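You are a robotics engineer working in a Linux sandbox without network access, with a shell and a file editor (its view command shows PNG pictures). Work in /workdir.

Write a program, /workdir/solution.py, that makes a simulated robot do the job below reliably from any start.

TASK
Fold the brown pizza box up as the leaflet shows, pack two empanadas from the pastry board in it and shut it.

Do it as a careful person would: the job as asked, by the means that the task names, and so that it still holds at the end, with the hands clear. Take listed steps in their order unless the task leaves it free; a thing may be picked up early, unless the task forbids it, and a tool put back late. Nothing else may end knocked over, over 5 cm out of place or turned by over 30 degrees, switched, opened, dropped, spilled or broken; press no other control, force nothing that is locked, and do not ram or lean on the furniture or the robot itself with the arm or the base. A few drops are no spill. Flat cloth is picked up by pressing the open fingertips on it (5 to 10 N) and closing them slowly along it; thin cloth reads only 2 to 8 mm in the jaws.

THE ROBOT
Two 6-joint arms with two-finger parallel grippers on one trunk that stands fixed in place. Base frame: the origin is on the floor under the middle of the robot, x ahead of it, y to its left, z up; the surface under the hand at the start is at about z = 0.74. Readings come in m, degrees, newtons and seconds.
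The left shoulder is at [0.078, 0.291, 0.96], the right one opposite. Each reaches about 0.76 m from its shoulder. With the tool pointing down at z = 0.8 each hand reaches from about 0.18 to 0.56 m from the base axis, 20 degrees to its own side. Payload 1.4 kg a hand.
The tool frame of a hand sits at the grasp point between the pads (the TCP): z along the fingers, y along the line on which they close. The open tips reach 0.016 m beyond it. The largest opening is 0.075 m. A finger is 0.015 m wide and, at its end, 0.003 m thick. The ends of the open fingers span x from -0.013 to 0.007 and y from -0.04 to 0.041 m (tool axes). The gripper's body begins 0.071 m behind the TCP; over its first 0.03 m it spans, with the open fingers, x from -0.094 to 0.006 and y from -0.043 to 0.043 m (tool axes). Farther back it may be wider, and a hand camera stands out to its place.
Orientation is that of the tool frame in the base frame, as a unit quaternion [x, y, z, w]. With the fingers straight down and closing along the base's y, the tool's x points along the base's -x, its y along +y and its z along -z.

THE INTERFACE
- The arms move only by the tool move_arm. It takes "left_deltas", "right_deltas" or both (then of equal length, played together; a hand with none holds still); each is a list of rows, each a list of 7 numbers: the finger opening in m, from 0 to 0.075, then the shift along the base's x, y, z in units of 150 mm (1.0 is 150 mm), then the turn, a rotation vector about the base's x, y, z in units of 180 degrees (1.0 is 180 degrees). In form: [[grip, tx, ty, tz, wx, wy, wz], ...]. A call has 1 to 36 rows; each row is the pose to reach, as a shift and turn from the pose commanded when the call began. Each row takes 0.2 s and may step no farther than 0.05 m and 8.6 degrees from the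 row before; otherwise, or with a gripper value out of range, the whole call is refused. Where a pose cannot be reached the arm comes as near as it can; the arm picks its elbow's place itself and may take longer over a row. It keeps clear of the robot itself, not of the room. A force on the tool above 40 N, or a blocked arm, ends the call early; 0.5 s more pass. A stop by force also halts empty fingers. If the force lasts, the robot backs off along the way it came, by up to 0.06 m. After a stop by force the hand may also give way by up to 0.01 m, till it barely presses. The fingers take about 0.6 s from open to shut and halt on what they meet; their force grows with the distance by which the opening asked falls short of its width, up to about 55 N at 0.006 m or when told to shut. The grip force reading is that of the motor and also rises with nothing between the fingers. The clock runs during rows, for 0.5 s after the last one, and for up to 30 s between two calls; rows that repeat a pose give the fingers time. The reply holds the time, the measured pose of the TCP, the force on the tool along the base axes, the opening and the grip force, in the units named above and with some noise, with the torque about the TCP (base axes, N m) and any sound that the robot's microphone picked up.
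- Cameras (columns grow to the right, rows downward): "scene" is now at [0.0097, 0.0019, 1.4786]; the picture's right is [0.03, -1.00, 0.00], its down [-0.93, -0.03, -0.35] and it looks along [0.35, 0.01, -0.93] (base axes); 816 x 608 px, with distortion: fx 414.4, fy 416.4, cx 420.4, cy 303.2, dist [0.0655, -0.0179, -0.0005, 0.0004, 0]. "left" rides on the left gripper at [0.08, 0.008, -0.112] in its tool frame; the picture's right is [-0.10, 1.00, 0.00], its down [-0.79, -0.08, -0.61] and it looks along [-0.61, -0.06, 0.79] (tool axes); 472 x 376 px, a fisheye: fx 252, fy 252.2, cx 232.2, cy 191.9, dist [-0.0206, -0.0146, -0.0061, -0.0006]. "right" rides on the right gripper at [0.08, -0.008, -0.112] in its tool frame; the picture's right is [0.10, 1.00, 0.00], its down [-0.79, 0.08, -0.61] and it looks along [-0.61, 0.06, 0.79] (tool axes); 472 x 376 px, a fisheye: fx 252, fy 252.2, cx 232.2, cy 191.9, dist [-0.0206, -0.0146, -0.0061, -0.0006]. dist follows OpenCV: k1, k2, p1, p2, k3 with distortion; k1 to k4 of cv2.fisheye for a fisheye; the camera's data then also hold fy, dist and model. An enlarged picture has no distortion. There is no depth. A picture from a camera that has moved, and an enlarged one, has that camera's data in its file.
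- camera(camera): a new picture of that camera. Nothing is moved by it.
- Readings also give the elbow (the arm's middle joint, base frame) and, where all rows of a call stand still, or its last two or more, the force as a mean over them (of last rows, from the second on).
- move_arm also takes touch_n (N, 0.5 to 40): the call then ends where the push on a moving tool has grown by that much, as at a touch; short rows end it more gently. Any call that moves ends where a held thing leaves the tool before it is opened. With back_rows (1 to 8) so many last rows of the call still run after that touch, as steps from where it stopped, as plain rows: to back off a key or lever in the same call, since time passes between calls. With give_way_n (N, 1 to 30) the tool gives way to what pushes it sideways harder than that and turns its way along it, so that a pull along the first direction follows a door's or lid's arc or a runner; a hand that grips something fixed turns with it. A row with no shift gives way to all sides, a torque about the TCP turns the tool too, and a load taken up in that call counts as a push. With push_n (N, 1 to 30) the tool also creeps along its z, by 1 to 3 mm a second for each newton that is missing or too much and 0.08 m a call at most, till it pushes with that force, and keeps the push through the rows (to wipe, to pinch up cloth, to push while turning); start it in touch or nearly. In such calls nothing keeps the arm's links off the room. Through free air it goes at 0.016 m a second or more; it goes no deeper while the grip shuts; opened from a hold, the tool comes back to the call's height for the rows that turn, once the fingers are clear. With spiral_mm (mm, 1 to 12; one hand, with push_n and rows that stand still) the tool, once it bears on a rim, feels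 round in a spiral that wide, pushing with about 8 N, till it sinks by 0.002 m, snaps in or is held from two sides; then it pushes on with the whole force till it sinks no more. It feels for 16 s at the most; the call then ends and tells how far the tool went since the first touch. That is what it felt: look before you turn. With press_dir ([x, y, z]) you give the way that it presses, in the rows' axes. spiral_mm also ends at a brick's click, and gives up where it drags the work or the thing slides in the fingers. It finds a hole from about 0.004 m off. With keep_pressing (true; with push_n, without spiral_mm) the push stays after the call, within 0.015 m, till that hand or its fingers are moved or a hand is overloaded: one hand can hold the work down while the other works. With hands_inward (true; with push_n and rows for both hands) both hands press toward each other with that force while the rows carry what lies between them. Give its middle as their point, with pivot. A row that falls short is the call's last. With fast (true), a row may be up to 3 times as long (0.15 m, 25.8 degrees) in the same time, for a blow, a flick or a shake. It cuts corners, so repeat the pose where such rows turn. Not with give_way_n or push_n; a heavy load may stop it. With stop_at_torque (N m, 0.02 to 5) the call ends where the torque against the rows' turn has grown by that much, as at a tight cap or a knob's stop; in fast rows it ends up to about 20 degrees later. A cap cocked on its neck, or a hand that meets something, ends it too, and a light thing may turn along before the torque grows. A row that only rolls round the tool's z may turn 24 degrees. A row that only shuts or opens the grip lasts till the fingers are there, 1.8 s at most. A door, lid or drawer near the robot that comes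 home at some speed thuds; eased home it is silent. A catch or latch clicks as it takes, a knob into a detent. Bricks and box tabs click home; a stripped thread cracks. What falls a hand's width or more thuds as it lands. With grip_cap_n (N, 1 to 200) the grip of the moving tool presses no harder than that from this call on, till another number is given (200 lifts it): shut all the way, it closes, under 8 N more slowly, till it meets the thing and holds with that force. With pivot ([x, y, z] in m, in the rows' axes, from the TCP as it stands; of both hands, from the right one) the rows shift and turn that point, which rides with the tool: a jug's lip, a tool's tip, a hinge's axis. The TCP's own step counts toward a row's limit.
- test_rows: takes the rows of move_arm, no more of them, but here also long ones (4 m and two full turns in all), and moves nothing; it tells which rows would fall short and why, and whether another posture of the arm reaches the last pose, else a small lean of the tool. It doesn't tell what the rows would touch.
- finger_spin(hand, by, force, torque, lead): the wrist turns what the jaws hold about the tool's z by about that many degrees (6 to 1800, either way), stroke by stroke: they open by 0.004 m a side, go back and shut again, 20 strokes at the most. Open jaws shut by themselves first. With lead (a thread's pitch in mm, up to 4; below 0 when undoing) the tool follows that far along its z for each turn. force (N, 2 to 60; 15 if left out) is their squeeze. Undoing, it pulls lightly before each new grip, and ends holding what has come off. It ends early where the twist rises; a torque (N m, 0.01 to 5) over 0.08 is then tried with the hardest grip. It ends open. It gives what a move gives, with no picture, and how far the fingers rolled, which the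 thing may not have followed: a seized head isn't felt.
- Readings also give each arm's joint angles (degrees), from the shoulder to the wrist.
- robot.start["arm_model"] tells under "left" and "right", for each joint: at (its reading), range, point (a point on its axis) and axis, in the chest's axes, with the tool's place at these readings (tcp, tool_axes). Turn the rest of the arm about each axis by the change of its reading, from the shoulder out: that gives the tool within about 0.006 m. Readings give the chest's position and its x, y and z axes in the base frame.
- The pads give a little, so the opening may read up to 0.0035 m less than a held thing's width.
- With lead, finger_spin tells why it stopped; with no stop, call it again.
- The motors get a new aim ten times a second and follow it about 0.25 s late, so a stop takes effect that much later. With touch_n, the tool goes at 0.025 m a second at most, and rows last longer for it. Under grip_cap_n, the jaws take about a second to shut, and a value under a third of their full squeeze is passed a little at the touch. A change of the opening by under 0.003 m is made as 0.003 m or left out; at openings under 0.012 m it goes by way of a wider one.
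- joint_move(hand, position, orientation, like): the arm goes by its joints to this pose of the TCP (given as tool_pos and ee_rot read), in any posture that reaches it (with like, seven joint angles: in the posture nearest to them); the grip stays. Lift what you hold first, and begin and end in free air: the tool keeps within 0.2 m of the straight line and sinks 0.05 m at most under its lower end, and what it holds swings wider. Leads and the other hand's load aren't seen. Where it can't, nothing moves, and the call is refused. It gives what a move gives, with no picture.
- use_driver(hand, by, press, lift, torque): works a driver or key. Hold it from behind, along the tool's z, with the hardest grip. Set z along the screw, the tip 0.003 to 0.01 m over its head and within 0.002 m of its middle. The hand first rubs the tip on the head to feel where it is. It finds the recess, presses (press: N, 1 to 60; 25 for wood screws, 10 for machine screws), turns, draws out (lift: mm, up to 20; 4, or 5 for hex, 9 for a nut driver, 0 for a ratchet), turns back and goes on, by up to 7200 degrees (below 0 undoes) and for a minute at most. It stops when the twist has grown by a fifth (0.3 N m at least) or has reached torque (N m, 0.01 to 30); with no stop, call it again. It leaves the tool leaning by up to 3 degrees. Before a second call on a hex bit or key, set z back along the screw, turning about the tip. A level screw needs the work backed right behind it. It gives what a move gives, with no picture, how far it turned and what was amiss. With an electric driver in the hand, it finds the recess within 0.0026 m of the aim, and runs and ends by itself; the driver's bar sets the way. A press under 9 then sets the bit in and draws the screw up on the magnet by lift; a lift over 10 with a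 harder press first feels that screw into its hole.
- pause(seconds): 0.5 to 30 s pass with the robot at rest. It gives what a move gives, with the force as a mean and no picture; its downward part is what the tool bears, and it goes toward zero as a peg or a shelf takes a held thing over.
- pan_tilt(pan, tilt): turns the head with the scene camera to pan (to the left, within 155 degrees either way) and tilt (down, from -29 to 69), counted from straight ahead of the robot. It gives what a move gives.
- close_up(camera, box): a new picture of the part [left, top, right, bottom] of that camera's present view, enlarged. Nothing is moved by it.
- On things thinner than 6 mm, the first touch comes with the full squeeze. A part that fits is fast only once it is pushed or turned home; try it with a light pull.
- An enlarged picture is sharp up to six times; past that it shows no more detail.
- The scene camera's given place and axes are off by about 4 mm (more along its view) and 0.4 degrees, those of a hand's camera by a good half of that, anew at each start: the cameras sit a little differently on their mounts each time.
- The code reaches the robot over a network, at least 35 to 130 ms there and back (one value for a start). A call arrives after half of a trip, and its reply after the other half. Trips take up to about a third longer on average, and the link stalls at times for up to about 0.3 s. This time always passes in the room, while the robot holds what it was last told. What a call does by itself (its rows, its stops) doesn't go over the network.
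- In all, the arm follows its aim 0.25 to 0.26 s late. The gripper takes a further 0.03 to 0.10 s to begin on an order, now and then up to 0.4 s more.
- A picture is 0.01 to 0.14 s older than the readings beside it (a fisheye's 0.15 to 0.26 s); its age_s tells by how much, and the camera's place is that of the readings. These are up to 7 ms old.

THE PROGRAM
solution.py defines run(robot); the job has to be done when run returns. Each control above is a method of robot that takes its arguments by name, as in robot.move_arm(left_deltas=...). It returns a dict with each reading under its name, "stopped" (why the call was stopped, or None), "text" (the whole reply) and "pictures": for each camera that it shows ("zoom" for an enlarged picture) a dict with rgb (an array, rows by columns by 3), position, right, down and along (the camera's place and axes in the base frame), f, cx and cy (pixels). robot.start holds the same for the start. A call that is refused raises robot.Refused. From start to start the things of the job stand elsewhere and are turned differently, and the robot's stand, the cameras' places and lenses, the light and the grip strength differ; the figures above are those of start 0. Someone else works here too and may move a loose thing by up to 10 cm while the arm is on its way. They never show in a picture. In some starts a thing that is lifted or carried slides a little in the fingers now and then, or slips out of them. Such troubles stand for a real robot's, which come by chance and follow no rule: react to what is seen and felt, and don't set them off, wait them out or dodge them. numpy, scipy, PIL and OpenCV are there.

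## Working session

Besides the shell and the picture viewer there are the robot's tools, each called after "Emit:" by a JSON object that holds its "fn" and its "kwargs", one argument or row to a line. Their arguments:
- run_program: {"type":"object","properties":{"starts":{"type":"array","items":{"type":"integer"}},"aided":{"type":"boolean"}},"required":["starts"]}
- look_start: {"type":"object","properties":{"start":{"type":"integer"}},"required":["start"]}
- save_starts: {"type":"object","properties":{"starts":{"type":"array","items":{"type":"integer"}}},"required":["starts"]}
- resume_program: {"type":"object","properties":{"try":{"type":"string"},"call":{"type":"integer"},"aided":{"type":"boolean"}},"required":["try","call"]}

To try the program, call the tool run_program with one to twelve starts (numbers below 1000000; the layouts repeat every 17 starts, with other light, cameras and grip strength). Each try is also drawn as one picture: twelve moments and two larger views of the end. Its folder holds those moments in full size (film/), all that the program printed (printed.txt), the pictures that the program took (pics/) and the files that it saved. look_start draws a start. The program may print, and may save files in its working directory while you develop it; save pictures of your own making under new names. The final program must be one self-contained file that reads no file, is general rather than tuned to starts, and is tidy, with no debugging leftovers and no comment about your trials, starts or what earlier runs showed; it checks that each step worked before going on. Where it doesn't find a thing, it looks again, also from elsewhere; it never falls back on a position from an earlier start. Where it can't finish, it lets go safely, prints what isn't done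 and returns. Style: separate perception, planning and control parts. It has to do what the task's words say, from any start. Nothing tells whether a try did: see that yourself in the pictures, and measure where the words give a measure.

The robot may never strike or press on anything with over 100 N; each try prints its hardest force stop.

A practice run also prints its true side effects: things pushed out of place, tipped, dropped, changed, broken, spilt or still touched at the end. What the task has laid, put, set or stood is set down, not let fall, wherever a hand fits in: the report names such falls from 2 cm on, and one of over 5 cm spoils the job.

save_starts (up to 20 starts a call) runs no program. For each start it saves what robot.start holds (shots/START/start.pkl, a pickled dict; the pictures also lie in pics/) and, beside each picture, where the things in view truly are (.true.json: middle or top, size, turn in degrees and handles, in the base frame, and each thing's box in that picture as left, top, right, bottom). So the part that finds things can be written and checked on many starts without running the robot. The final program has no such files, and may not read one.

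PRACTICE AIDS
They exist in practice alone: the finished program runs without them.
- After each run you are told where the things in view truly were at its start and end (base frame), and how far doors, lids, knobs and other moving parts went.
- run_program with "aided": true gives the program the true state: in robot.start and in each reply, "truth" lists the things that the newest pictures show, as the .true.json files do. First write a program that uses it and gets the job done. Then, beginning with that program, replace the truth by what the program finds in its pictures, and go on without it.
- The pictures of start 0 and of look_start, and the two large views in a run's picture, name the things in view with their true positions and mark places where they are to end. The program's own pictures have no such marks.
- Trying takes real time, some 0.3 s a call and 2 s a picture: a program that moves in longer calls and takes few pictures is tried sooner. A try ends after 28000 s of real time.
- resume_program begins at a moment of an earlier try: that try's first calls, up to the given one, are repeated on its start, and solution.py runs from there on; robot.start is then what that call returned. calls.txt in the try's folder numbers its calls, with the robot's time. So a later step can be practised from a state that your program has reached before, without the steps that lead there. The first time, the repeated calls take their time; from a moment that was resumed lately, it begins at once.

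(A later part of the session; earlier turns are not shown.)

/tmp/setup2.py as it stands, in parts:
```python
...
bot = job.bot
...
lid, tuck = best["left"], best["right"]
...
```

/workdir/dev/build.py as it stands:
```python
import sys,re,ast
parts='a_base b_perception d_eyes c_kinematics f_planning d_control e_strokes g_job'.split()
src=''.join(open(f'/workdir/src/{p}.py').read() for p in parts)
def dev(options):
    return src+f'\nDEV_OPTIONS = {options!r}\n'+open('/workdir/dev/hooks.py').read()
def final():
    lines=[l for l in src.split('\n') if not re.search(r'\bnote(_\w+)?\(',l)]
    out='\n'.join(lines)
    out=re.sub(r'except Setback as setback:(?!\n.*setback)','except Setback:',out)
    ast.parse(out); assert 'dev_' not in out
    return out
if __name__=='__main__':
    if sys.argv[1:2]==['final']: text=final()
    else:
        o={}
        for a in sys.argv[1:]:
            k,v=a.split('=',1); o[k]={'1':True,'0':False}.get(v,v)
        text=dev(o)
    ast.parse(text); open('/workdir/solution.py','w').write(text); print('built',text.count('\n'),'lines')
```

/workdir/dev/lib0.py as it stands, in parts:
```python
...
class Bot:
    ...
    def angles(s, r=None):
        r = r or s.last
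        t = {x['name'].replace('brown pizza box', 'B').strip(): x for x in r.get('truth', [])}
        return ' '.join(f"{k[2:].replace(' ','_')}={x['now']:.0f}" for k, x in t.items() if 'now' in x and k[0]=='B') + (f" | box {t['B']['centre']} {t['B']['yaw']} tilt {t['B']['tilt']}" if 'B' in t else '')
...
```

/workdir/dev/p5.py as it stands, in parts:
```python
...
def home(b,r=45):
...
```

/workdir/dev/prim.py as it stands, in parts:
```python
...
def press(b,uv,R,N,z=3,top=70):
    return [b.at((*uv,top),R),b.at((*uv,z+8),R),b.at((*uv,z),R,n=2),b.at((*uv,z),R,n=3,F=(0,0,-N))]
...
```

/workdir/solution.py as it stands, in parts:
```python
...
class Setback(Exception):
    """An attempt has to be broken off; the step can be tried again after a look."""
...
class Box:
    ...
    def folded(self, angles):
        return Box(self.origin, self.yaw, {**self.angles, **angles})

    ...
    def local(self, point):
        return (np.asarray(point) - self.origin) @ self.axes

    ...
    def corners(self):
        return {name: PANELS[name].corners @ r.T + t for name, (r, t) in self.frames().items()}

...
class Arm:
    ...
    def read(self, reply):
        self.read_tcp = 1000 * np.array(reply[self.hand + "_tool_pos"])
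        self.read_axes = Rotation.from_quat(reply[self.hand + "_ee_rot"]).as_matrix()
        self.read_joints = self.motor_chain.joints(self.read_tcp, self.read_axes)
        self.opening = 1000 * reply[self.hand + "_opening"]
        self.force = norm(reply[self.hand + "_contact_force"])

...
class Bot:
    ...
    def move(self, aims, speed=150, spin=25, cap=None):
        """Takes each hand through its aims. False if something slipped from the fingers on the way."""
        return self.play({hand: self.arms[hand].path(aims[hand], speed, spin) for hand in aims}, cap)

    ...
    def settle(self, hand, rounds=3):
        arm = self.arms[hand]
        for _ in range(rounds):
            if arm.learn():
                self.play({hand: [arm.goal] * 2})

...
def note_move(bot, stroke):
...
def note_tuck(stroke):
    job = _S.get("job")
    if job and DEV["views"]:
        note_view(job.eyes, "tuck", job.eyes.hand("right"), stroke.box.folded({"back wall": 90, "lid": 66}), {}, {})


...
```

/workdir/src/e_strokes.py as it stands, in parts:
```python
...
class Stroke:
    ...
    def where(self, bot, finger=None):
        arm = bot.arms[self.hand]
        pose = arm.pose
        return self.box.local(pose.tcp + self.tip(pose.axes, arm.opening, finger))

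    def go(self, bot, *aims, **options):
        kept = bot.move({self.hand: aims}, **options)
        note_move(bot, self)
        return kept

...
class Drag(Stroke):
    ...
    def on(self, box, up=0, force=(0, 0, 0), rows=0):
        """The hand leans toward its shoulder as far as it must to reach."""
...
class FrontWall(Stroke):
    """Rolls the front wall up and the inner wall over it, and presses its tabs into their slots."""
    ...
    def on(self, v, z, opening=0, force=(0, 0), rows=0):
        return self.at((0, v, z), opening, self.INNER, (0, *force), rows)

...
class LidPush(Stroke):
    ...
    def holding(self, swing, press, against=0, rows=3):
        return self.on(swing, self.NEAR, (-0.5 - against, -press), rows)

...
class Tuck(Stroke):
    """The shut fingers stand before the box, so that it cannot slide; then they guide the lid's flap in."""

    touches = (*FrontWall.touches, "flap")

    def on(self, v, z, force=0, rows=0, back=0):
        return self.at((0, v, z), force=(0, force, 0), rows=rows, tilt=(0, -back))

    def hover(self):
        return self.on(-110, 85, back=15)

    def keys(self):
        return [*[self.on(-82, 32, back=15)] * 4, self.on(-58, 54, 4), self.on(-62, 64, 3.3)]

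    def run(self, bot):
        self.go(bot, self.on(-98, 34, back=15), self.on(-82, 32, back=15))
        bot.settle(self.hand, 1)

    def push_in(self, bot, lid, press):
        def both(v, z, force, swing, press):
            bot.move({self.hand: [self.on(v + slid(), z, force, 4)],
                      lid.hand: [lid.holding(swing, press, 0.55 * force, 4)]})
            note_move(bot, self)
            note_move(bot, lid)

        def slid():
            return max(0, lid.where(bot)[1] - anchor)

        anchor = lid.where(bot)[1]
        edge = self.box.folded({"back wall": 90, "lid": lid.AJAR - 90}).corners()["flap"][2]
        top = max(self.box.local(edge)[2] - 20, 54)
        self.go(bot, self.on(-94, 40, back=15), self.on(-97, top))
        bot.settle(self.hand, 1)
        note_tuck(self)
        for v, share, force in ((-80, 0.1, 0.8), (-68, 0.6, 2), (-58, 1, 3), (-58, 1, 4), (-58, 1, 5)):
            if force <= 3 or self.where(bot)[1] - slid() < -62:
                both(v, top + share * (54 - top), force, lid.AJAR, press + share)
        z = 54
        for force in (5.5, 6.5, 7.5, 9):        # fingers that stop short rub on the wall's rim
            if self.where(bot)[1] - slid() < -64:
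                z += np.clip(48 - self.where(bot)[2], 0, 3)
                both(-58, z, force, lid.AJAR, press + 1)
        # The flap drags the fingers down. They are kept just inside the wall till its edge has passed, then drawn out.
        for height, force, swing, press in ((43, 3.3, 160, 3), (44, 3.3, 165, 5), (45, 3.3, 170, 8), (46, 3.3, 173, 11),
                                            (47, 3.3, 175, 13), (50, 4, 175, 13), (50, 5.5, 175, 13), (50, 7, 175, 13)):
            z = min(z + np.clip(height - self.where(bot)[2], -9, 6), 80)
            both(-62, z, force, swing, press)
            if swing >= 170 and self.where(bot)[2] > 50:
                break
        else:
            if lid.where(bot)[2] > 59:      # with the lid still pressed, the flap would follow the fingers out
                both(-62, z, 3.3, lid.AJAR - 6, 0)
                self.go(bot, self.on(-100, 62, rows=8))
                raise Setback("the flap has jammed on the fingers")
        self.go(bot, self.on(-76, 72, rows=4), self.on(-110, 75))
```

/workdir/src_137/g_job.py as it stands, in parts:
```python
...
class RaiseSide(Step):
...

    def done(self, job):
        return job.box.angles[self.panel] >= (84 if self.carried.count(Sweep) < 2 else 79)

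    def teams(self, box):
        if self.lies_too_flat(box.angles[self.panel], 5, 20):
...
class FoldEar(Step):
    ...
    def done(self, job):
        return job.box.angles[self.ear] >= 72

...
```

Emit:
{"fn": "resume_program", "kwargs": {
  "try": "137_start243",
  "call": 1391,
  "aided": true
}}

```text
start 243: the program ran to its end; ended at 1882 s after 29 calls; force stops 0; side effects: none; picture: runs/143_start243/film.png
truly, at the start (base frame, m): brown pizza box middle [0.465, 0.065, 0.741], turned -13.0 degrees; empanada middle [0.547, -0.222, 0.769], turned -75.0 degrees; brown pizza box inside top [0.466, 0.067, 0.743], turned -13.0 degrees; empanada middle [0.639, -0.206, 0.769], turned -87.0 degrees; brown pizza box inner wall middle [0.432, -0.079, 0.741], turned to 0.0 degrees (shut 90.0, open 0.0); brown pizza box left lid wing middle [0.418, 0.275, 0.741], turned to 0.0 degrees (shut 90.0, open 0.0); brown pizza box wall top middle [0.438, -0.055, 0.741], turned to -0.0 degrees (shut 90.0, open 0.0); brown pizza box lid flap middle [0.529, 0.338, 0.741], turned to 0.0 degrees (shut 90.0, open 0.0); new sieve middle [0.51, -0.46, 0.786], turned -90.0 degrees; brown pizza box left front ear middle [0.342, -0.009, 0.741], turned to -0.0 degrees (shut 90.0, open 0.0); brown pizza box front wall middle [0.443, -0.031, 0.741], turned to -0.0 degrees (shut 90.0, open 0.0); ring nut middle [0.41, -0.49, 0.75], turned 180.0 degrees; pastry board middle [0.593, -0.214, 0.747], turned -80.0 degrees; brown pizza box lid middle [0.509, 0.252, 0.741], turned to 0.0 degrees (shut 90.0, open 0.0); rusty sieve middle [0.62, -0.38, 0.786], turned -90.0 degrees; brown pizza box right front ear middle [0.543, -0.056, 0.741], turned to -0.0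 degrees (shut 90.0, open 0.0)
truly, at the end (base frame, m): brown pizza box middle [0.45, 0.093, 0.741], turned -8.0 degrees; ring nut middle [0.41, -0.49, 0.75], turned 180.0 degrees; new sieve middle [0.51, -0.46, 0.786], turned -90.0 degrees; brown pizza box left back ear middle [0.404, 0.174, 0.763], turned to 89.3 degrees (shut 90.0, open 0.0); brown pizza box back wall middle [0.461, 0.17, 0.763], turned to 86.5 degrees (shut 90.0, open 0.0); brown pizza box left lid wing middle [0.374, 0.107, 0.776], turned to 90.4 degrees (shut 90.0, open 0.0); rusty sieve middle [0.62, -0.38, 0.786], turned -90.0 degrees; brown pizza box left side middle [0.369, 0.104, 0.763], turned to 90.1 degrees (shut 90.0, open 0.0); brown pizza box lid middle [0.451, 0.101, 0.792], turned to 87.3 degrees (shut 90.0, open 0.0)
truly, parts that move: brown pizza box inner wall turns from 90 (shut) to 0 (open) degrees: 0 at the start, 0 to 96.4 on the way, 96.4 at the end; brown pizza box left lid wing turns from 90 (shut) to 0 (open) degrees: 0 at the start, 0 to 90.4 on the way, 90.4 at the end; brown pizza box wall top turns from 90 (shut) to 0 (open) degrees: -0 at the start, -0 to 82.6 on the way, 82.6 at the end; brown pizza box lid flap turns from 90 (shut) to 0 (open) degrees: 0 at the start, 0 to 94.3 on the way, 89.8 at the end; brown pizza box left front ear turns from 90 (shut) to 0 (open) degrees: -0 at the start, -0 to 89.6 on the way, 89.5 at the end; brown pizza box front wall turns from 90 (shut) to 0 (open) degrees: -0 at the start, -0 to 89.6 on the way, 89.3 at the end; brown pizza box lid turns from 90 (shut) to 0 (open) degrees: 0 at the start, 0 to 87.3 on the way, 87.3 at the end; brown pizza box right front ear turns from 90 (shut) to 0 (open) degrees: -0 at the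 start, -0 to -0 on the way, -0 at the end
```

```bash
cd /workdir && sed -n '/LIVE/,$p' runs/143_start243/log.txt | cut -c1-150 | tail -n +14
```

```text
149 1860s    Tuck r tip [ -2.7 -67.7  46.4] goal [  0 -62  53] F [0 4 0] R12 o0  |446,76,-9
149 1860s    LidPush l tip [-1.2 26.4 67.8] goal [ 0 22 52] F [  0  -3 -13] R21 o0  |446,76,-9
151 1862s    Tuck r tip [ -2.8 -68.2  46.9] goal [  0 -62  56] F [0 5 0] R14 o0 FL=91 |446,76,-9
151 1862s    LidPush l tip [-1.2 25.8 67.4] goal [ 0 22 52] F [  0  -3 -13] R20 o0  |446,76,-9
153 1864s    Tuck r tip [  3.  -41.7  64.9] goal [  0 -62  56] F [0 3 0] R4 o0 BW=86 FL=90 L=87 |450,93,-8
153 1864s    LidPush l tip [ 2.2 18.7 89.2] goal [ 0 30 75] F [ 0 -2  0] R3 o0  |450,93,-8
155 1866s    Tuck r tip [ -3.5 -89.5  62.3] goal [   0 -100   62] F [0 0 0] R12 o0  |450,93,-8
155 1866s SETBACK the flap has jammed on the fingers
164 1880s LOOK [449.7  99.8  -7.5] BW:86/86 L:95/87! err[-0.3  6.8  0.5]
165 1880s empanadas [(([474.2, 112.8]), (743.0), 354)] TRUE [(([417., 101., 758.]), 77)]
165 1880s END TRUE BW=86 FL=90 W=89 IW=96 L=87 NBE=89 NFE=90 NS=90 NW=90 WT=83 |450,93,-8
```

```bash
cd /workdir && python3 - <<'EOF'
p='src/e_strokes.py'
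s=open(p).read()
old=s[s.index("    def push_in(self, bot, lid, press):"):]
new='''    def push_in(self, bot, lid, press):
        def both(v, z, force, swing, press):
            bot.move({self.hand: [self.on(v + slid(), z, force, 4)],
                      lid.hand: [lid.holding(swing, press, 0.55 * force, 4)]})
            note_move(bot, self)
            note_move(bot, lid)

        def slid():
            return max(0, lid.where(bot)[1] - anchor)

        def guide(z):
            """Brings the lid down with the fingers just inside the wall; False if the flap jams on them."""
            for force in (5.5, 6.5, 7.5):       # fingers that have stopped short rub on the wall's rim
                if self.where(bot)[1] - slid() < -64:
                    z += np.clip(48 - self.where(bot)[2], 0, 3)
                    both(-58, z, force, lid.AJAR, press + 1)
            for height, force, swing, down in self.DESCENT:
                z = min(z + np.clip(height - self.where(bot)[2], -9, 6), 80)
                both(-62, z, force, swing, down)
                if swing >= 170 and self.where(bot)[2] > 50:
                    return True
            return lid.where(bot)[2] < 59

        anchor = lid.where(bot)[1]
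        edge = self.box.folded({"back wall": 90, "lid": lid.AJAR - 90}).corners()["flap"][2]
        top = max(self.box.local(edge)[2] - 20, 54)
        self.go(bot, self.on(-94, 40, back=15), self.on(-97, top))
        bot.settle(self.hand, 1)
        note_tuck(self)
        for v, share, force in ((-80, 0.1, 0.8), (-68, 0.6, 2), (-58, 1, 3), (-58, 1, 4), (-58, 1, 5)):
            if force <= 3 or self.where(bot)[1] - slid() < -62:
                both(v, top + share * (54 - top), force, lid.AJAR, press + share)
        for z in (54, 56, 58):
            if guide(z):
                self.go(bot, self.on(-76, 72, rows=4), self.on(-110, 75))
                return
            both(-58, z + 2, 5, lid.AJAR, press + 1)        # with the load off, the flap slides again
        raise Setback("the flap has jammed on the fingers")
'''
s=s.replace(old,new)
s=s.replace('''    touches = (*FrontWall.touches, "flap")
''','''    touches = (*FrontWall.touches, "flap")
    # The fingertips' height and push, and the lid's swing and press. The flap drags the fingers down;
    # they are kept in its way till its edge has passed, and then drawn out.
    DESCENT = ((43, 3.3, 160, 3), (44, 3.3, 165, 5), (45, 3.3, 170, 8), (46, 3.3, 173, 11),
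               (47, 3.3, 175, 13), (50, 4, 175, 13), (50, 5.5, 175, 13), (50, 7, 175, 13))
''')
open(p,'w').write(s)
p='src/g_job.py'
s=open(p).read()
s=s.replace('''    def done(self, job):
        return job.box.angles["back wall"] > 82 and job.box.swing > 176
''','''    def done(self, job):
        """From above, a lid that is just ajar looks shut, so it also has to have been pressed home."""
        return bool(self.carried) and job.box.angles["back wall"] > 82 and job.box.swing > 176
''')
open(p,'w').write(s)
EOF
tail -c 200 src_137/e_strokes.py | cat -A | tail -3; diff src/g_job.py src_137/g_job.py
python3 dev/build.py truth=0 views=0 resume=/workdir/runs/138_start243/ck_136.pkl "do=BIAS, PRESS = 6, 3
$(cat /tmp/setup2.py)" && sed -i 's/for force in (5.5, 6.5, 7.5):/for force in (5.5, 6.5, 7.5) * int(z > 54):/; s/(50, 5.5, 175, 13), (50, 7, 175, 13))/(50, 5, 175, 13))/' solution.py && grep -n "int(z > 54)\|(50, 5, 175" solution.py
```

```text
            if swing >= 170 and self.where(bot)[2] > 50:$
                break$
        self.go(bot, self.on(-76, 72, rows=4), self.on(-110, 75))$
348,349c348
<         """From above, a lid that is just ajar looks shut, so it also has to have been pressed home."""
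<         return bool(self.carried) and job.box.angles["back wall"] > 82 and job.box.swing > 176
---
>         return job.box.angles["back wall"] > 82 and job.box.swing > 176
built 3160 lines
2282:               (47, 3.3, 175, 13), (50, 4, 175, 13), (50, 5, 175, 13))
2309:            for force in (5.5, 6.5, 7.5) * int(z > 54):       # fingers that have stopped short rub on the wall's rim
```

Emit:
{"fn": "resume_program", "kwargs": {
  "try": "137_start243",
  "call": 1391,
  "aided": true
}}

```text
start 243: the program ran to its end; ended at 1920 s after 62 calls; force stops 0; side effects: none; picture: runs/144_start243/film.png
truly, at the start (base frame, m): brown pizza box middle [0.465, 0.065, 0.741], turned -13.0 degrees; empanada middle [0.547, -0.222, 0.769], turned -75.0 degrees; brown pizza box inside top [0.466, 0.067, 0.743], turned -13.0 degrees; empanada middle [0.639, -0.206, 0.769], turned -87.0 degrees; brown pizza box inner wall middle [0.432, -0.079, 0.741], turned to 0.0 degrees (shut 90.0, open 0.0); brown pizza box left lid wing middle [0.418, 0.275, 0.741], turned to 0.0 degrees (shut 90.0, open 0.0); brown pizza box wall top middle [0.438, -0.055, 0.741], turned to -0.0 degrees (shut 90.0, open 0.0); brown pizza box lid flap middle [0.529, 0.338, 0.741], turned to 0.0 degrees (shut 90.0, open 0.0); new sieve middle [0.51, -0.46, 0.786], turned -90.0 degrees; brown pizza box left front ear middle [0.342, -0.009, 0.741], turned to -0.0 degrees (shut 90.0, open 0.0); brown pizza box front wall middle [0.443, -0.031, 0.741], turned to -0.0 degrees (shut 90.0, open 0.0); ring nut middle [0.41, -0.49, 0.75], turned 180.0 degrees; pastry board middle [0.593, -0.214, 0.747], turned -80.0 degrees; brown pizza box lid middle [0.509, 0.252,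 0.741], turned to 0.0 degrees (shut 90.0, open 0.0); rusty sieve middle [0.62, -0.38, 0.786], turned -90.0 degrees; brown pizza box right front ear middle [0.543, -0.056, 0.741], turned to -0.0 degrees (shut 90.0, open 0.0)
truly, at the end (base frame, m): brown pizza box middle [0.446, 0.077, 0.741], turned -8.0 degrees; brown pizza box inside top [0.446, 0.078, 0.743], turned -8.0 degrees; ring nut middle [0.41, -0.49, 0.75], turned 180.0 degrees; new sieve middle [0.51, -0.46, 0.786], turned -90.0 degrees; brown pizza box left back ear middle [0.401, 0.158, 0.763], turned to 89.4 degrees (shut 90.0, open 0.0); brown pizza box back wall middle [0.458, 0.154, 0.763], turned to 87.2 degrees (shut 90.0, open 0.0); rusty sieve middle [0.62, -0.38, 0.786], turned -90.0 degrees; brown pizza box left lid wing middle [0.371, 0.093, 0.765], turned to 90.3 degrees (shut 90.0, open 0.0); brown pizza box left side middle [0.366, 0.089, 0.763], turned to 90.1 degrees (shut 90.0, open 0.0)
truly, parts that move: brown pizza box inner wall turns from 90 (shut) to 0 (open) degrees: 0 at the start, 0 to 96.4 on the way, 96.3 at the end; brown pizza box left lid wing turns from 90 (shut) to 0 (open) degrees: 0 at the start, 0 to 90.4 on the way, 90.3 at the end; brown pizza box wall top turns from 90 (shut) to 0 (open) degrees: -0 at the start, -0 to 82.7 on the way, 82.7 at the end; brown pizza box lid flap turns from 90 (shut) to 0 (open) degrees: 0 at the start, 0 to 113.8 on the way, 84.2 at the end; brown pizza box left front ear turns from 90 (shut) to 0 (open) degrees: -0 at the start, -0 to 89.6 on the way, 89.6 at the end; brown pizza box front wall turns from 90 (shut) to 0 (open) degrees: -0 at the start, -0 to 89.6 on the way, 89.4 at the end; brown pizza box lid turns from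 90 (shut) to 0 (open) degrees: 0 at the start, 0 to 95.3 on the way, 95.3 at the end; brown pizza box right front ear turns from 90 (shut) to 0 (open) degrees: -0 at the start, -0 to -0 on the way, -0 at the end
```

```bash
cd /workdir && sed -n '/LIVE/,$p' runs/144_start243/log.txt | cut -c1-150 | tail -n +16
```

```text
151 1862s    Tuck r tip [ -2.3 -68.   46.8] goal [  0 -62  56] F [0 5 0] R9 o0  |446,76,-9
151 1862s    LidPush l tip [-1.1 26.4 67.8] goal [ 0 22 52] F [  0  -3 -13] R23 o0  |446,76,-9
153 1864s    Tuck r tip [ -2.8 -50.1  53.3] goal [  0 -58  56] F [0 5 0] R16 o0 FL=114 L=62 |446,76,-9
153 1864s    LidPush l tip [-1.1 29.9 76.3] goal [ 0 27 70] F [ 0 -3 -4] R5 o0  |446,76,-9
155 1866s    Tuck r tip [ -2.6 -53.6  47.1] goal [  0 -60  47] F [0 3 0] R5 o0 FL=111 L=64 |446,76,-9
155 1866s    LidPush l tip [-1.4 27.6 71.5] goal [ 0 26 66] F [ 0 -2 -3] R7 o0  |446,76,-9
157 1867s    Tuck r tip [ -2.4 -56.9  42.4] goal [  0 -62  44] F [0 3 0] R2 o0 BW=90 FL=108 L=65 |446,76,-9
157 1867s    LidPush l tip [-1.2 25.9 69.2] goal [ 0 24 62] F [ 0 -2 -5] R11 o0  |446,76,-9
159 1869s    Tuck r tip [ -2.4 -59.7  43.7] goal [  0 -62  46] F [0 3 0] R7 o0 BW=90 FL=108 L=68 NBE=90 |446,76,-9
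159 1869s    LidPush l tip [-1.2 23.6 66.7] goal [ 0 23 57] F [ 0 -2 -8] R14 o0  |446,76,-9
161 1870s    Tuck r tip [ -4.  -62.6  43.6] goal [  0 -62  49] F [0 3 0] R8 o0 BW=88 FL=104 L=82 |446,76,-9
161 1870s    LidPush l tip [-0.8 22.6 56. ] goal [ 0 22 54] F [  0  -2 -11] R13 o0  |446,76,-9
163 1872s    Tuck r tip [ -5.3 -65.4  43.6] goal [  0 -62  52] F [0 3 0] R3 o0 BW=87 FL=93 L=91 NBE=89 |446,76,-9
163 1872s    LidPush l tip [-0.3 22.7 48.5] goal [ 0 22 52] F [  0  -2 -13] R14 o0  |446,76,-9
165 1874s    Tuck r tip [  2.6 -41.5  67.5] goal [  0 -62  58] F [0 4 0] R3 o0 BW=91 FL=88 L=92 NBE=90 |446,76,-9
165 1874s    LidPush l tip [-0.5 20.1 44.3] goal [ 0 22 52] F [  0  -3 -13] R13 o0  |446,76,-9
167 1876s    Tuck r tip [  -3.5 -101.2   75. ] goal [   0 -110   75] F [0 0 0] R12 o0  |446,76,-9
169 1879s    LidPush l tip [-0.2 19.8 44. ] goal [ 0 21 48] F [  0  -2 -16] R15 o0  |446,76,-9
171 1882s    LidPush l tip [  1.   22.2 116.4] goal [  0  23 107] F [0 0 0] R5 o0 BW=87 FL=84 L=95 |446,76,-9
176 1890s LOOK [445.6  82.6  -8.2] BW:88/87 L:94/? err[-0.4  6.6  0.8]
176 1890s STEP shut the lid box [445.6  82.6  -8.2] BW=88 FBE=90 FFE=90 FS=90 FW=90 FL=87 W=90 IW=90 L=94 NBE=90 NFE=90 NS=90 NW=90 WT=90 TRUE BW=87 F
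176 1890s strokes (LidPush(left, 180, [ 0. 32.]), Tuck(right, 180, [  0. -15.]))
179 1895s GLANCE RIGHT [445.6  83.1  -8. ]  err[-0.4  7.1  1. ]
181 1897s    Tuck r tip [ -6.9 -81.   30.5] goal [  0 -82  32] F [0 0 0] R10 o0 FS=90 FW=93 |446,76,-9
187 1904s    LidPush l tip [ 1.1 23.8 76.6] goal [ 0 29 70] F [0 0 0] R3 o0 NBE=89 |446,76,-9
189 1907s    LidPush l tip [-6.3 23.  44.2] goal [ 0 23 48] F [  0  -2 -16] R19 o0 BW=90 FL=88 L=92 |446,76,-9
191 1910s    LidPush l tip [  1.7  23.8 116.9] goal [  0  25 107] F [0 0 0] R4 o0 BW=87 FL=84 L=95 |446,77,-9
198 1920s LOOK [446.  83.  -8.] BW:87/87 L:94/? err[0. 6. 0.]
198 1920s END TRUE BW=87 FS=90 FW=93 FL=84 W=89 IW=96 L=95 NBE=89 NFE=90 NS=90 NW=90 WT=83 |446,77,-8
```

```bash
cd /workdir && python3 dev/build.py final && python3 dev/lint.py; diff solution.py solution_137_final.py; cp solution.py solution_145_final.py; rm -rf src_145; cp -r src src_145; ls runs | grep -c "start2\(4[6-9]\|5[0-9]\|6[0-9]\)$"
```

```text
built 2923 lines
unused arg outcomes box 2336
unused arg outcomes box 2649
long Counter()
405                     trial = np.clip(x + sign * move, low, high)
406                     gain = score(trial) - value
409                     x, value = trial, value + gain
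422                 trial = np.where(np.arange(len(x)) == i, angle, x)
423                 x, value = max((x, value), (trial, score(trial)), key=lambda pair: pair[1])
2923         print(f"Gave up: {reason}. Not done: {'; '.join(step.what for step in job.steps)}.")
blank runs []
2258,2261d2257
<     # The fingertips' height and push, and the lid's swing and press. The flap drags the fingers down;
<     # they are kept in its way till its edge has passed, and then drawn out.
<     DESCENT = ((43, 3.3, 160, 3), (44, 3.3, 165, 5), (45, 3.3, 170, 8), (46, 3.3, 173, 11),
<                (47, 3.3, 175, 13), (50, 4, 175, 13), (50, 5.5, 175, 13), (50, 7, 175, 13))
2284,2296d2279
<         def guide(z):
<             """Brings the lid down with the fingers just inside the wall; False if the flap jams on them."""
<             for force in (5.5, 6.5, 7.5):       # fingers that have stopped short rub on the wall's rim
<                 if self.where(bot)[1] - slid() < -64:
<                     z += np.clip(48 - self.where(bot)[2], 0, 3)
<                     both(-58, z, force, lid.AJAR, press + 1)
<             for height, force, swing, down in self.DESCENT:
<                 z = min(z + np.clip(height - self.where(bot)[2], -9, 6), 80)
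<                 both(-62, z, force, swing, down)
<                 if swing >= 170 and self.where(bot)[2] > 50:
<                     return True
<             return lid.where(bot)[2] < 59
< 
2305,2310c2288,2296
<         for z in (54, 56, 58):
<             if guide(z):
<                 self.go(bot, self.on(-76, 72, rows=4), self.on(-110, 75))
<                 return
<             both(-58, z + 2, 5, lid.AJAR, press + 1)        # with the load off, the flap slides again
<         raise Setback("the flap has jammed on the fingers")
---
>         # The flap drags the fingers down. They are kept just inside the wall till its edge has passed, then drawn out.
>         z = 54
>         for height, force, swing, press in ((43, 3.3, 160, 3), (44, 3.3, 165, 5), (45, 3.3, 170, 8), (46, 3.3, 173, 11),
>                                             (47, 3.3, 175, 13), (50, 4, 175, 13), (50, 5.5, 175, 13), (50, 7, 175, 13)):
>             z = min(z + np.clip(height - self.where(bot)[2], -9, 6), 80)
>             both(-62, z, force, swing, press)
>             if swing >= 170 and self.where(bot)[2] > 50:
>                 break
>         self.go(bot, self.on(-76, 72, rows=4), self.on(-110, 75))
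2657,2658c2643
<         """From above, a lid that is just ajar looks shut, so it also has to have been pressed home."""
<         return bool(self.carried) and job.box.angles["back wall"] > 82 and job.box.swing > 176
---
>         return job.box.angles["back wall"] > 82 and job.box.swing > 176
0
```

Emit:
{"fn": "run_program", "kwargs": {
  "starts": [246,247,248,249,250,251,252,253,254,255,256,257]
}}

```text
start 246: the program ran to its end; ended at 1292 s after 1029 calls; force stops 0; side effects: none; picture: runs/145_start246/film.png
truly, at the start (base frame, m): brown pizza box middle [0.459, 0.096, 0.741], turned -12.0 degrees; empanada middle [0.572, -0.232, 0.769], turned -106.0 degrees; brown pizza box inside top [0.46, 0.098, 0.743], turned -12.0 degrees; empanada middle [0.48, -0.217, 0.769], turned -94.0 degrees; ring nut middle [0.41, -0.54, 0.75], turned 180.0 degrees; new sieve middle [0.51, -0.51, 0.786], turned -90.0 degrees; brown pizza box left side middle [0.358, 0.117, 0.741], turned to 0.0 degrees (shut 90.0, open 0.0); brown pizza box left back ear middle [0.379, 0.213, 0.741], turned to 0.0 degrees (shut 90.0, open 0.0); brown pizza box left front ear middle [0.338, 0.019, 0.741], turned to -0.0 degrees (shut 90.0, open 0.0); brown pizza box back wall middle [0.479, 0.192, 0.741], turned to -0.0 degrees (shut 90.0, open 0.0); brown pizza box left lid wing middle [0.408, 0.305, 0.741], turned to 0.0 degrees (shut 90.0, open 0.0); brown pizza box front wall middle [0.439, 0.0, 0.741], turned to -0.0 degrees (shut 90.0, open 0.0); brown pizza box wall top middle [0.434, -0.025, 0.741], turned to -0.0 degrees (shut 90.0, open 0.0); brown pizza box inner wall middle [0.429, -0.049, 0.741], turned to 0.0 degrees (shut 90.0, open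 0.0); brown pizza box lid middle [0.498, 0.283, 0.741], turned to 0.0 degrees (shut 90.0, open 0.0); rusty sieve middle [0.62, -0.43, 0.786], turned -90.0 degrees
truly, at the end (base frame, m): brown pizza box middle [0.446, 0.075, 0.741], turned -11.0 degrees; brown pizza box inside top [0.446, 0.077, 0.743], turned -11.0 degrees; ring nut middle [0.41, -0.54, 0.75], turned 180.0 degrees; new sieve middle [0.51, -0.51, 0.786], turned -90.0 degrees; brown pizza box left back ear middle [0.404, 0.158, 0.763], turned to 89.3 degrees (shut 90.0, open 0.0); rusty sieve middle [0.62, -0.43, 0.786], turned -90.0 degrees; pastry board middle [0.526, -0.225, 0.747], turned -99.0 degrees; brown pizza box back wall middle [0.461, 0.151, 0.763], turned to 87.1 degrees (shut 90.0, open 0.0); brown pizza box left lid wing middle [0.371, 0.094, 0.767], turned to 89.4 degrees (shut 90.0, open 0.0); brown pizza box left side middle [0.366, 0.091, 0.763], turned to 89.6 degrees (shut 90.0, open 0.0)
truly, parts that move: brown pizza box left side turns from 90 (shut) to 0 (open) degrees: 0 at the start, 0 to 148.8 on the way, 89.6 at the end; brown pizza box left back ear turns from 90 (shut) to 0 (open) degrees: 0 at the start, -34.6 to 168 on the way, 89.3 at the end; brown pizza box left front ear turns from 90 (shut) to 0 (open) degrees: -0 at the start, -34.6 to 171.4 on the way, 89.5 at the end; brown pizza box back wall turns from 90 (shut) to 0 (open) degrees: -0 at the start, -0.2 to 90.6 on the way, 87.1 at the end; brown pizza box left lid wing turns from 90 (shut) to 0 (open) degrees: 0 at the start, 0 to 172 on the way, 89.4 at the end; brown pizza box front wall turns from 90 (shut) to 0 (open) degrees: -0 at the start, -0.1 to 91.8 on the way, 89.4 at the end; brown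 pizza box wall top turns from 90 (shut) to 0 (open) degrees: -0 at the start, -0.1 to 96.7 on the way, 82.4 at the end; brown pizza box inner wall turns from 90 (shut) to 0 (open) degrees: 0 at the start, 0 to 109.3 on the way, 96.6 at the end

start 247: the program ran to its end; ended at 1365 s after 1037 calls; force stops 0; side effects: none; picture: runs/145_start247/film.png
truly, at the start (base frame, m): brown pizza box middle [0.426, 0.262, 0.741], turned 5.0 degrees; empanada middle [0.5, -0.061, 0.769], turned 145.0 degrees; brown pizza box inside top [0.426, 0.264, 0.743], turned 5.0 degrees; empanada middle [0.44, -0.132, 0.769], turned 133.0 degrees; ring nut middle [0.36, -0.39, 0.75], turned 180.0 degrees; new sieve middle [0.46, -0.36, 0.786], turned -90.0 degrees; brown pizza box left side middle [0.323, 0.253, 0.741], turned to 0.0 degrees (shut 90.0, open 0.0); brown pizza box left front ear middle [0.333, 0.153, 0.741], turned to -0.0 degrees (shut 90.0, open 0.0); brown pizza box left back ear middle [0.315, 0.35, 0.741], turned to 0.0 degrees (shut 90.0, open 0.0); brown pizza box front wall middle [0.435, 0.164, 0.741], turned to -0.0 degrees (shut 90.0, open 0.0); brown pizza box back wall middle [0.417, 0.36, 0.741], turned to -0.0 degrees (shut 90.0, open 0.0); brown pizza box wall top middle [0.437, 0.139, 0.741], turned to -0.0 degrees (shut 90.0, open 0.0); brown pizza box inner wall middle [0.44, 0.115, 0.741], turned to 0.0 degrees (shut 90.0, open 0.0); brown pizza box left lid wing middle [0.315, 0.447, 0.741], turned to 0.0 degrees (shut 90.0, open 0.0); brown pizza box right side middle [0.529, 0.272, 0.741], turned to 0.0 degrees (shut 90.0, open 0.0); rusty sieve middle [0.57, -0.28, 0.786], turned -90.0 degrees
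truly, at the end (base frame, m): brown pizza box middle [0.404, 0.118, 0.741], turned -9.0 degrees; empanada middle [0.368, 0.127, 0.758], turned -96.0 degrees; ring nut middle [0.36, -0.39, 0.75], turned 180.0 degrees; new sieve middle [0.46, -0.36, 0.786], turned -90.0 degrees; brown pizza box left back ear middle [0.358, 0.2, 0.763], turned to 89.3 degrees (shut 90.0, open 0.0); brown pizza box back wall middle [0.416, 0.195, 0.763], turned to 86.9 degrees (shut 90.0, open 0.0); brown pizza box left lid wing middle [0.329, 0.134, 0.77], turned to 90.6 degrees (shut 90.0, open 0.0); scrap tray middle [0.46, -0.7, 0.755], turned -90.0 degrees; brown pizza box left side middle [0.323, 0.131, 0.763], turned to 89.6 degrees (shut 90.0, open 0.0); rusty sieve middle [0.57, -0.28, 0.786], turned -90.0 degrees; brown pizza box right back ear middle [0.472, 0.183, 0.763], turned to 89.3 degrees (shut 90.0, open 0.0); brown pizza box lid middle [0.405, 0.126, 0.786], turned to 91.7 degrees (shut 90.0, open 0.0)
truly, parts that move: brown pizza box left side turns from 90 (shut) to 0 (open) degrees: 0 at the start, 0 to 159.4 on the way, 89.6 at the end; brown pizza box left front ear turns from 90 (shut) to 0 (open) degrees: -0 at the start, -71.8 to 172 on the way, 89.5 at the end; brown pizza box left back ear turns from 90 (shut) to 0 (open) degrees: 0 at the start, -71.8 to 172 on the way, 89.3 at the end; brown pizza box front wall turns from 90 (shut) to 0 (open) degrees: -0 at the start, -0.1 to 91.1 on the way, 89.3 at the end; brown pizza box back wall turns from 90 (shut) to 0 (open) degrees: -0 at the start, -0.6 to 90.6 on the way, 86.9 at the end; brown pizza box wall top turns from 90 (shut) to 0 (open) degrees: -0 at the start, -0.1 to 97.7 on the way, 85.1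 at the end; brown pizza box inner wall turns from 90 (shut) to 0 (open) degrees: 0 at the start, -0.1 to 109.7 on the way, 93.9 at the end; brown pizza box left lid wing turns from 90 (shut) to 0 (open) degrees: 0 at the start, 0 to 172 on the way, 90.6 at the end

start 248: the program ran to its end; ended at 1646 s after 1192 calls; force stops 2, the hardest at 40 N; side effects: none; picture: runs/145_start248/film.png
truly, at the start (base frame, m): brown pizza box middle [0.322, 0.086, 0.741], turned 1.0 degrees; empanada middle [0.257, -0.207, 0.769], turned 95.0 degrees; brown pizza box inside top [0.322, 0.087, 0.743], turned 1.0 degrees; empanada middle [0.348, -0.188, 0.769], turned 107.0 degrees; pastry board middle [0.302, -0.197, 0.747], turned 102.0 degrees; rusty sieve middle [0.42, -0.33, 0.786], turned -90.0 degrees; brown pizza box back wall middle [0.32, 0.184, 0.741], turned to -0.0 degrees (shut 90.0, open 0.0); brown pizza box right side middle [0.425, 0.088, 0.741], turned to 0.0 degrees (shut 90.0, open 0.0); brown pizza box front wall middle [0.325, -0.013, 0.741], turned to -0.0 degrees (shut 90.0, open 0.0); brown pizza box left side middle [0.219, 0.083, 0.741], turned to 0.0 degrees (shut 90.0, open 0.0); brown pizza box wall top middle [0.325, -0.037, 0.741], turned to -0.0 degrees (shut 90.0, open 0.0); brown pizza box right back ear middle [0.423, 0.186, 0.741], turned to 0.0 degrees (shut 90.0, open 0.0); brown pizza box left back ear middle [0.217, 0.181, 0.741], turned to 0.0 degrees (shut 90.0, open 0.0); brown pizza box inner wall middle [0.326, -0.062, 0.741], turned to 0.0 degrees (shut 90.0, open 0.0); brown pizza box right front ear middle [0.428, -0.012, 0.741], turned to -0.0 degrees (shut 90.0, open 0.0); brown pizza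 box left front ear middle [0.222, -0.017, 0.741], turned to -0.0 degrees (shut 90.0, open 0.0)
truly, at the end (base frame, m): brown pizza box middle [0.375, 0.099, 0.741], turned -8.0 degrees; brown pizza box inside top [0.375, 0.1, 0.743], turned -8.0 degrees; new sieve middle [0.31, -0.41, 0.786], turned -90.0 degrees; ring nut middle [0.21, -0.44, 0.75], turned 180.0 degrees; rusty sieve middle [0.42, -0.33, 0.786], turned -90.0 degrees; pastry board middle [0.302, -0.197, 0.747], turned 102.0 degrees; brown pizza box left back ear middle [0.328, 0.179, 0.763], turned to 89.3 degrees (shut 90.0, open 0.0); brown pizza box back wall middle [0.386, 0.176, 0.763], turned to 87.0 degrees (shut 90.0, open 0.0); scrap tray middle [0.31, -0.75, 0.755], turned -90.0 degrees; brown pizza box left lid wing middle [0.299, 0.113, 0.769], turned to 90.1 degrees (shut 90.0, open 0.0); brown pizza box right back ear middle [0.442, 0.164, 0.763], turned to 89.3 degrees (shut 90.0, open 0.0); brown pizza box left side middle [0.294, 0.11, 0.763], turned to 89.6 degrees (shut 90.0, open 0.0); brown pizza box lid middle [0.376, 0.106, 0.786], turned to 92.1 degrees (shut 90.0, open 0.0); leaflet middle [0.658, -0.398, 0.873], turned -84.0 degrees
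truly, parts that move: brown pizza box back wall turns from 90 (shut) to 0 (open) degrees: -0 at the start, -0.6 to 90.8 on the way, 87 at the end; brown pizza box right side turns from 90 (shut) to 0 (open) degrees: 0 at the start, 0 to 146.7 on the way, 89.6 at the end; brown pizza box front wall turns from 90 (shut) to 0 (open) degrees: -0 at the start, -0.1 to 91.1 on the way, 89.3 at the end; brown pizza box left side turns from 90 (shut) to 0 (open) degrees: 0 at the start, 0 to 151.2 on the way, 89.6 at the end; brown pizza box wall top turns from 90 (shut) to 0 (open) degrees: -0 at the start, -0.1 to 98 on the way, 86.6 at the end; brown pizza box right back ear turns from 90 (shut) to 0 (open) degrees: 0 at the start, -27.9 to 169.4 on the way, 89.3 at the end; brown pizza box left back ear turns from 90 (shut) to 0 (open) degrees: 0 at the start, -43.6 to 172 on the way, 89.3 at the end; brown pizza box inner wall turns from 90 (shut) to 0 (open) degrees: 0 at the start, 0 to 108.2 on the way, 92.5 at the end

start 249: the program ran to its end; ended at 1204 s after 998 calls; force stops 0; side effects: none; picture: runs/145_start249/film.png
truly, at the start (base frame, m): brown pizza box middle [0.399, 0.126, 0.741], turned 29.0 degrees; empanada middle [0.435, -0.274, 0.769], turned 57.0 degrees; brown pizza box inside top [0.399, 0.128, 0.743], turned 29.0 degrees; empanada middle [0.362, -0.216, 0.769], turned 45.0 degrees; brown pizza box left side middle [0.31, 0.076, 0.741], turned to 0.0 degrees (shut 90.0, open 0.0); brown pizza box left back ear middle [0.262, 0.161, 0.741], turned to 0.0 degrees (shut 90.0, open 0.0); ring nut middle [0.31, -0.54, 0.75], turned 180.0 degrees; brown pizza box left front ear middle [0.359, -0.012, 0.741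], turned to -0.0 degrees (shut 90.0, open 0.0); brown pizza box back wall middle [0.351, 0.212, 0.741], turned to -0.0 degrees (shut 90.0, open 0.0); new sieve middle [0.41, -0.51, 0.786], turned -90.0 degrees; brown pizza box front wall middle [0.448, 0.041, 0.741], turned to -0.0 degrees (shut 90.0, open 0.0); brown pizza box wall top middle [0.46, 0.019, 0.741], turned to -0.0 degrees (shut 90.0, open 0.0); brown pizza box left lid wing middle [0.223, 0.249, 0.741], turned to 0.0 degrees (shut 90.0, open 0.0); brown pizza box inner wall middle [0.472, -0.002, 0.741], turned to 0.0 degrees (shut 90.0, open 0.0); brown pizza box right side middle [0.489, 0.177, 0.741], turned to 0.0 degrees (shut 90.0, open 0.0); brown pizza box lid middle [0.305, 0.293, 0.741], turned to -0.0 degrees (shut 90.0, open 0.0)
truly, at the end (base frame, m): brown pizza box middle [0.396, 0.08, 0.741], turned 4.0 degrees; brown pizza box inside top [0.396, 0.082, 0.743], turned 4.0 degrees; new sieve middle [0.41, -0.51, 0.786], turned -90.0 degrees; ring nut middle [0.31, -0.54, 0.75], turned 180.0 degrees; rusty sieve middle [0.52, -0.43, 0.786], turned -90.0 degrees; pastry board middle [0.398, -0.245, 0.747], turned 52.0 degrees; brown pizza box left back ear middle [0.333, 0.149, 0.763], turned to 89.4 degrees (shut 90.0, open 0.0); brown pizza box back wall middle [0.39, 0.158, 0.763], turned to 87.2 degrees (shut 90.0, open 0.0); brown pizza box right back ear middle [0.447, 0.158, 0.763], turned to 89.4 degrees (shut 90.0, open 0.0); brown pizza box left lid wing middle [0.319, 0.08, 0.765], turned to 90.9 degrees (shut 90.0, open 0.0); brown pizza box lid middle [0.395, 0.087, 0.781], turned to 95.4 degrees (shut 90.0, open 0.0); brown pizza box left side middle [0.314, 0.074,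 0.763], turned to 89.6 degrees (shut 90.0, open 0.0)
truly, parts that move: brown pizza box left side turns from 90 (shut) to 0 (open) degrees: 0 at the start, 0 to 156.9 on the way, 89.6 at the end; brown pizza box left back ear turns from 90 (shut) to 0 (open) degrees: 0 at the start, -62.5 to 172 on the way, 89.4 at the end; brown pizza box left front ear turns from 90 (shut) to 0 (open) degrees: -0 at the start, -62.6 to 172 on the way, 89.5 at the end; brown pizza box back wall turns from 90 (shut) to 0 (open) degrees: -0 at the start, -0.3 to 90.6 on the way, 87.2 at the end; brown pizza box front wall turns from 90 (shut) to 0 (open) degrees: -0 at the start, -0.1 to 91.4 on the way, 89.3 at the end; brown pizza box wall top turns from 90 (shut) to 0 (open) degrees: -0 at the start, -0.1 to 98.1 on the way, 87.4 at the end; brown pizza box left lid wing turns from 90 (shut) to 0 (open) degrees: 0 at the start, 0 to 172 on the way, 90.9 at the end; brown pizza box inner wall turns from 90 (shut) to 0 (open) degrees: 0 at the start, 0 to 107.5 on the way, 91.7 at the end

start 250: the program ran to its end; ended at 1301 s after 1024 calls; force stops 0; side effects: none; picture: runs/145_start250/film.png
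truly, at the start (base frame, m): brown pizza box middle [0.333, 0.183, 0.741], turned -6.0 degrees; empanada middle [0.339, -0.156, 0.769], turned 23.0 degrees; brown pizza box inside top [0.333, 0.185, 0.743], turned -6.0 degrees; empanada middle [0.386, -0.237, 0.769], turned 35.0 degrees; pastry board middle [0.363, -0.196, 0.747], turned 30.0 degrees; brown pizza box front wall middle [0.324, 0.086, 0.741], turned to -0.0 degrees (shut 90.0, open 0.0); brown pizza box wall top middle [0.321, 0.061, 0.741], turned to -0.0 degrees (shut 90.0, open 0.0); brown pizza box left side middle [0.23, 0.193, 0.741], turned to 0.0 degrees (shut 90.0, open 0.0); brown pizza box left front ear middle [0.221, 0.093, 0.741], turned to -0.0 degrees (shut 90.0, open 0.0); brown pizza box inner wall middle [0.319, 0.036, 0.741], turned to 0.0 degrees (shut 90.0, open 0.0); brown pizza box right side middle [0.436, 0.173, 0.741], turned to 0.0 degrees (shut 90.0, open 0.0); brown pizza box right front ear middle [0.426, 0.074, 0.741], turned to -0.0 degrees (shut 90.0, open 0.0); brown pizza box back wall middle [0.343, 0.281, 0.741], turned to -0.0 degrees (shut 90.0, open 0.0); brown pizza box left back ear middle [0.24, 0.29, 0.741], turned to 0.0 degrees (shut 90.0, open 0.0); brown pizza box right back ear middle [0.445, 0.271, 0.741], turned to 0.0 degrees (shut 90.0, open 0.0); brown pizza box lid middle [0.352, 0.374, 0.741], turned to 0.0 degrees (shut 90.0, open 0.0)
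truly, at the end (base frame, m): brown pizza box middle [0.386, 0.1, 0.741], turned 4.0 degrees; brown pizza box inside top [0.386, 0.102, 0.743], turned 4.0 degrees; new sieve middle [0.36, -0.46, 0.786], turned -90.0 degrees; ring nut middle [0.26, -0.49, 0.75], turned 180.0 degrees; rusty sieve middle [0.47, -0.38, 0.786], turned -90.0 degrees; pastry board middle [0.363, -0.196, 0.747], turned 30.0 degrees; brown pizza box left back ear middle [0.324, 0.169, 0.763], turned to 89.4 degrees (shut 90.0, open 0.0); brown pizza box back wall middle [0.381, 0.178, 0.763], turned to 87.2 degrees (shut 90.0, open 0.0); brown pizza box right back ear middle [0.438, 0.178, 0.763], turned to 89.4 degrees (shut 90.0, open 0.0); brown pizza box left lid wing middle [0.309, 0.1, 0.765], turned to 90.2 degrees (shut 90.0, open 0.0); brown pizza box lid middle [0.386, 0.107, 0.781], turned to 95.4 degrees (shut 90.0, open 0.0); brown pizza box left side middle [0.305, 0.094, 0.763], turned to 90.2 degrees (shut 90.0, open 0.0); scrap tray middle [0.36, -0.8, 0.755], turned -90.0 degrees
truly, parts that move: brown pizza box front wall turns from 90 (shut) to 0 (open) degrees: -0 at the start, -0.1 to 91 on the way, 89.4 at the end; brown pizza box wall top turns from 90 (shut) to 0 (open) degrees: -0 at the start, -0.1 to 97.8 on the way, 83.8 at the end; brown pizza box left side turns from 90 (shut) to 0 (open) degrees: 0 at the start, 0 to 159.8 on the way, 90.2 at the end; brown pizza box left front ear turns from 90 (shut) to 0 (open) degrees: -0 at the start, -74.1 to 172 on the way, 89.6 at the end; brown pizza box inner wall turns from 90 (shut) to 0 (open) degrees: 0 at the start, 0 to 109.2 on the way, 95.3 at the end; brown pizza box right side turns from 90 (shut) to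 0 (open) degrees: 0 at the start, 0 to 160 on the way, 90.3 at the end; brown pizza box right front ear turns from 90 (shut) to 0 (open) degrees: -0 at the start, -75.6 to 172 on the way, 89.6 at the end; brown pizza box back wall turns from 90 (shut) to 0 (open) degrees: -0 at the start, -0.1 to 90.6 on the way, 87.2 at the end

start 251: the program ran to its end; ended at 1202 s after 936 calls; force stops 0; side effects: none; picture: runs/145_start251/film.png
truly, at the start (base frame, m): brown pizza box middle [0.474, 0.149, 0.741], turned 20.0 degrees; empanada middle [0.456, -0.146, 0.769], turned -73.0 degrees; brown pizza box inside top [0.473, 0.15, 0.743], turned 20.0 degrees; empanada middle [0.372, -0.183, 0.769], turned -61.0 degrees; ring nut middle [0.36, -0.44, 0.75], turned 180.0 degrees; brown pizza box lid flap middle [0.38, 0.412, 0.741], turned to 0.0 degrees (shut 90.0, open 0.0); new sieve middle [0.46, -0.41, 0.786], turned -90.0 degrees; brown pizza box lid middle [0.41, 0.329, 0.741], turned to 0.0 degrees (shut 90.0, open 0.0); brown pizza box left lid wing middle [0.321, 0.3, 0.741], turned to 0.0 degrees (shut 90.0, open 0.0); brown pizza box right lid wing middle [0.497, 0.363, 0.741], turned to 0.0 degrees (shut 90.0, open 0.0); rusty sieve middle [0.57, -0.33, 0.786], turned -90.0 degrees; brown pizza box back wall middle [0.441, 0.241, 0.741], turned to -0.0 degrees (shut 90.0, open 0.0); brown pizza box left back ear middle [0.344, 0.206, 0.741], turned to 0.0 degrees (shut 90.0, open 0.0); pastry board middle [0.414, -0.164, 0.747], turned -66.0 degrees; brown pizza box right back ear middle [0.538, 0.275, 0.741], turned to 0.0 degrees (shut 90.0, open 0.0); scrap tray middle [0.46, -0.75, 0.755], turned -90.0 degrees
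truly, at the end (base frame, m): brown pizza box middle [0.405, 0.111, 0.741], turned -8.0 degrees; brown pizza box inside top [0.405, 0.113, 0.743], turned -8.0 degrees; ring nut middle [0.36, -0.44, 0.75], turned 180.0 degrees; new sieve middle [0.46, -0.41, 0.786], turned -90.0 degrees; brown pizza box left back ear middle [0.358, 0.192, 0.763], turned to 89.5 degrees (shut 90.0, open 0.0); brown pizza box back wall middle [0.415, 0.188, 0.763], turned to 87.7 degrees (shut 90.0, open 0.0); rusty sieve middle [0.57, -0.33, 0.786], turned -90.0 degrees; brown pizza box left lid wing middle [0.329, 0.126, 0.765], turned to 90.7 degrees (shut 90.0, open 0.0); brown pizza box left side middle [0.324, 0.122, 0.763], turned to 89.5 degrees (shut 90.0, open 0.0); pastry board middle [0.414, -0.164, 0.747], turned -66.0 degrees; brown pizza box right back ear middle [0.471, 0.176, 0.763], turned to 90.4 degrees (shut 90.0, open 0.0); brown pizza box lid middle [0.406, 0.118, 0.781], turned to 94.9 degrees (shut 90.0, open 0.0); scrap tray middle [0.46, -0.75, 0.755], turned -90.0 degrees
truly, parts that move: brown pizza box lid flap turns from 90 (shut) to 0 (open) degrees: 0 at the start, 0 to 110.8 on the way, 84.8 at the end; brown pizza box lid turns from 90 (shut) to 0 (open) degrees: 0 at the start, -0.4 to 94.9 on the way, 94.9 at the end; brown pizza box left lid wing turns from 90 (shut) to 0 (open) degrees: 0 at the start, 0 to 172 on the way, 90.7 at the end; brown pizza box right lid wing turns from 90 (shut) to 0 (open) degrees: 0 at the start, 0 to 172 on the way, 91.6 at the end; brown pizza box back wall turns from 90 (shut) to 0 (open) degrees: -0 at the start, -0.4 to 90.7 on the way, 87.7 at the end; brown pizza box left back ear turns from 90 (shut) to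 0 (open) degrees: 0 at the start, -74.4 to 171.8 on the way, 89.5 at the end; brown pizza box right back ear turns from 90 (shut) to 0 (open) degrees: 0 at the start, -17.2 to 169.8 on the way, 90.4 at the end; brown pizza box right side turns from 90 (shut) to 0 (open) degrees: 0 at the start, 0 to 142.5 on the way, 89.6 at the end

start 252: the program ran to its end; ended at 1442 s after 1069 calls; force stops 0; side effects: none; picture: runs/145_start252/film.png
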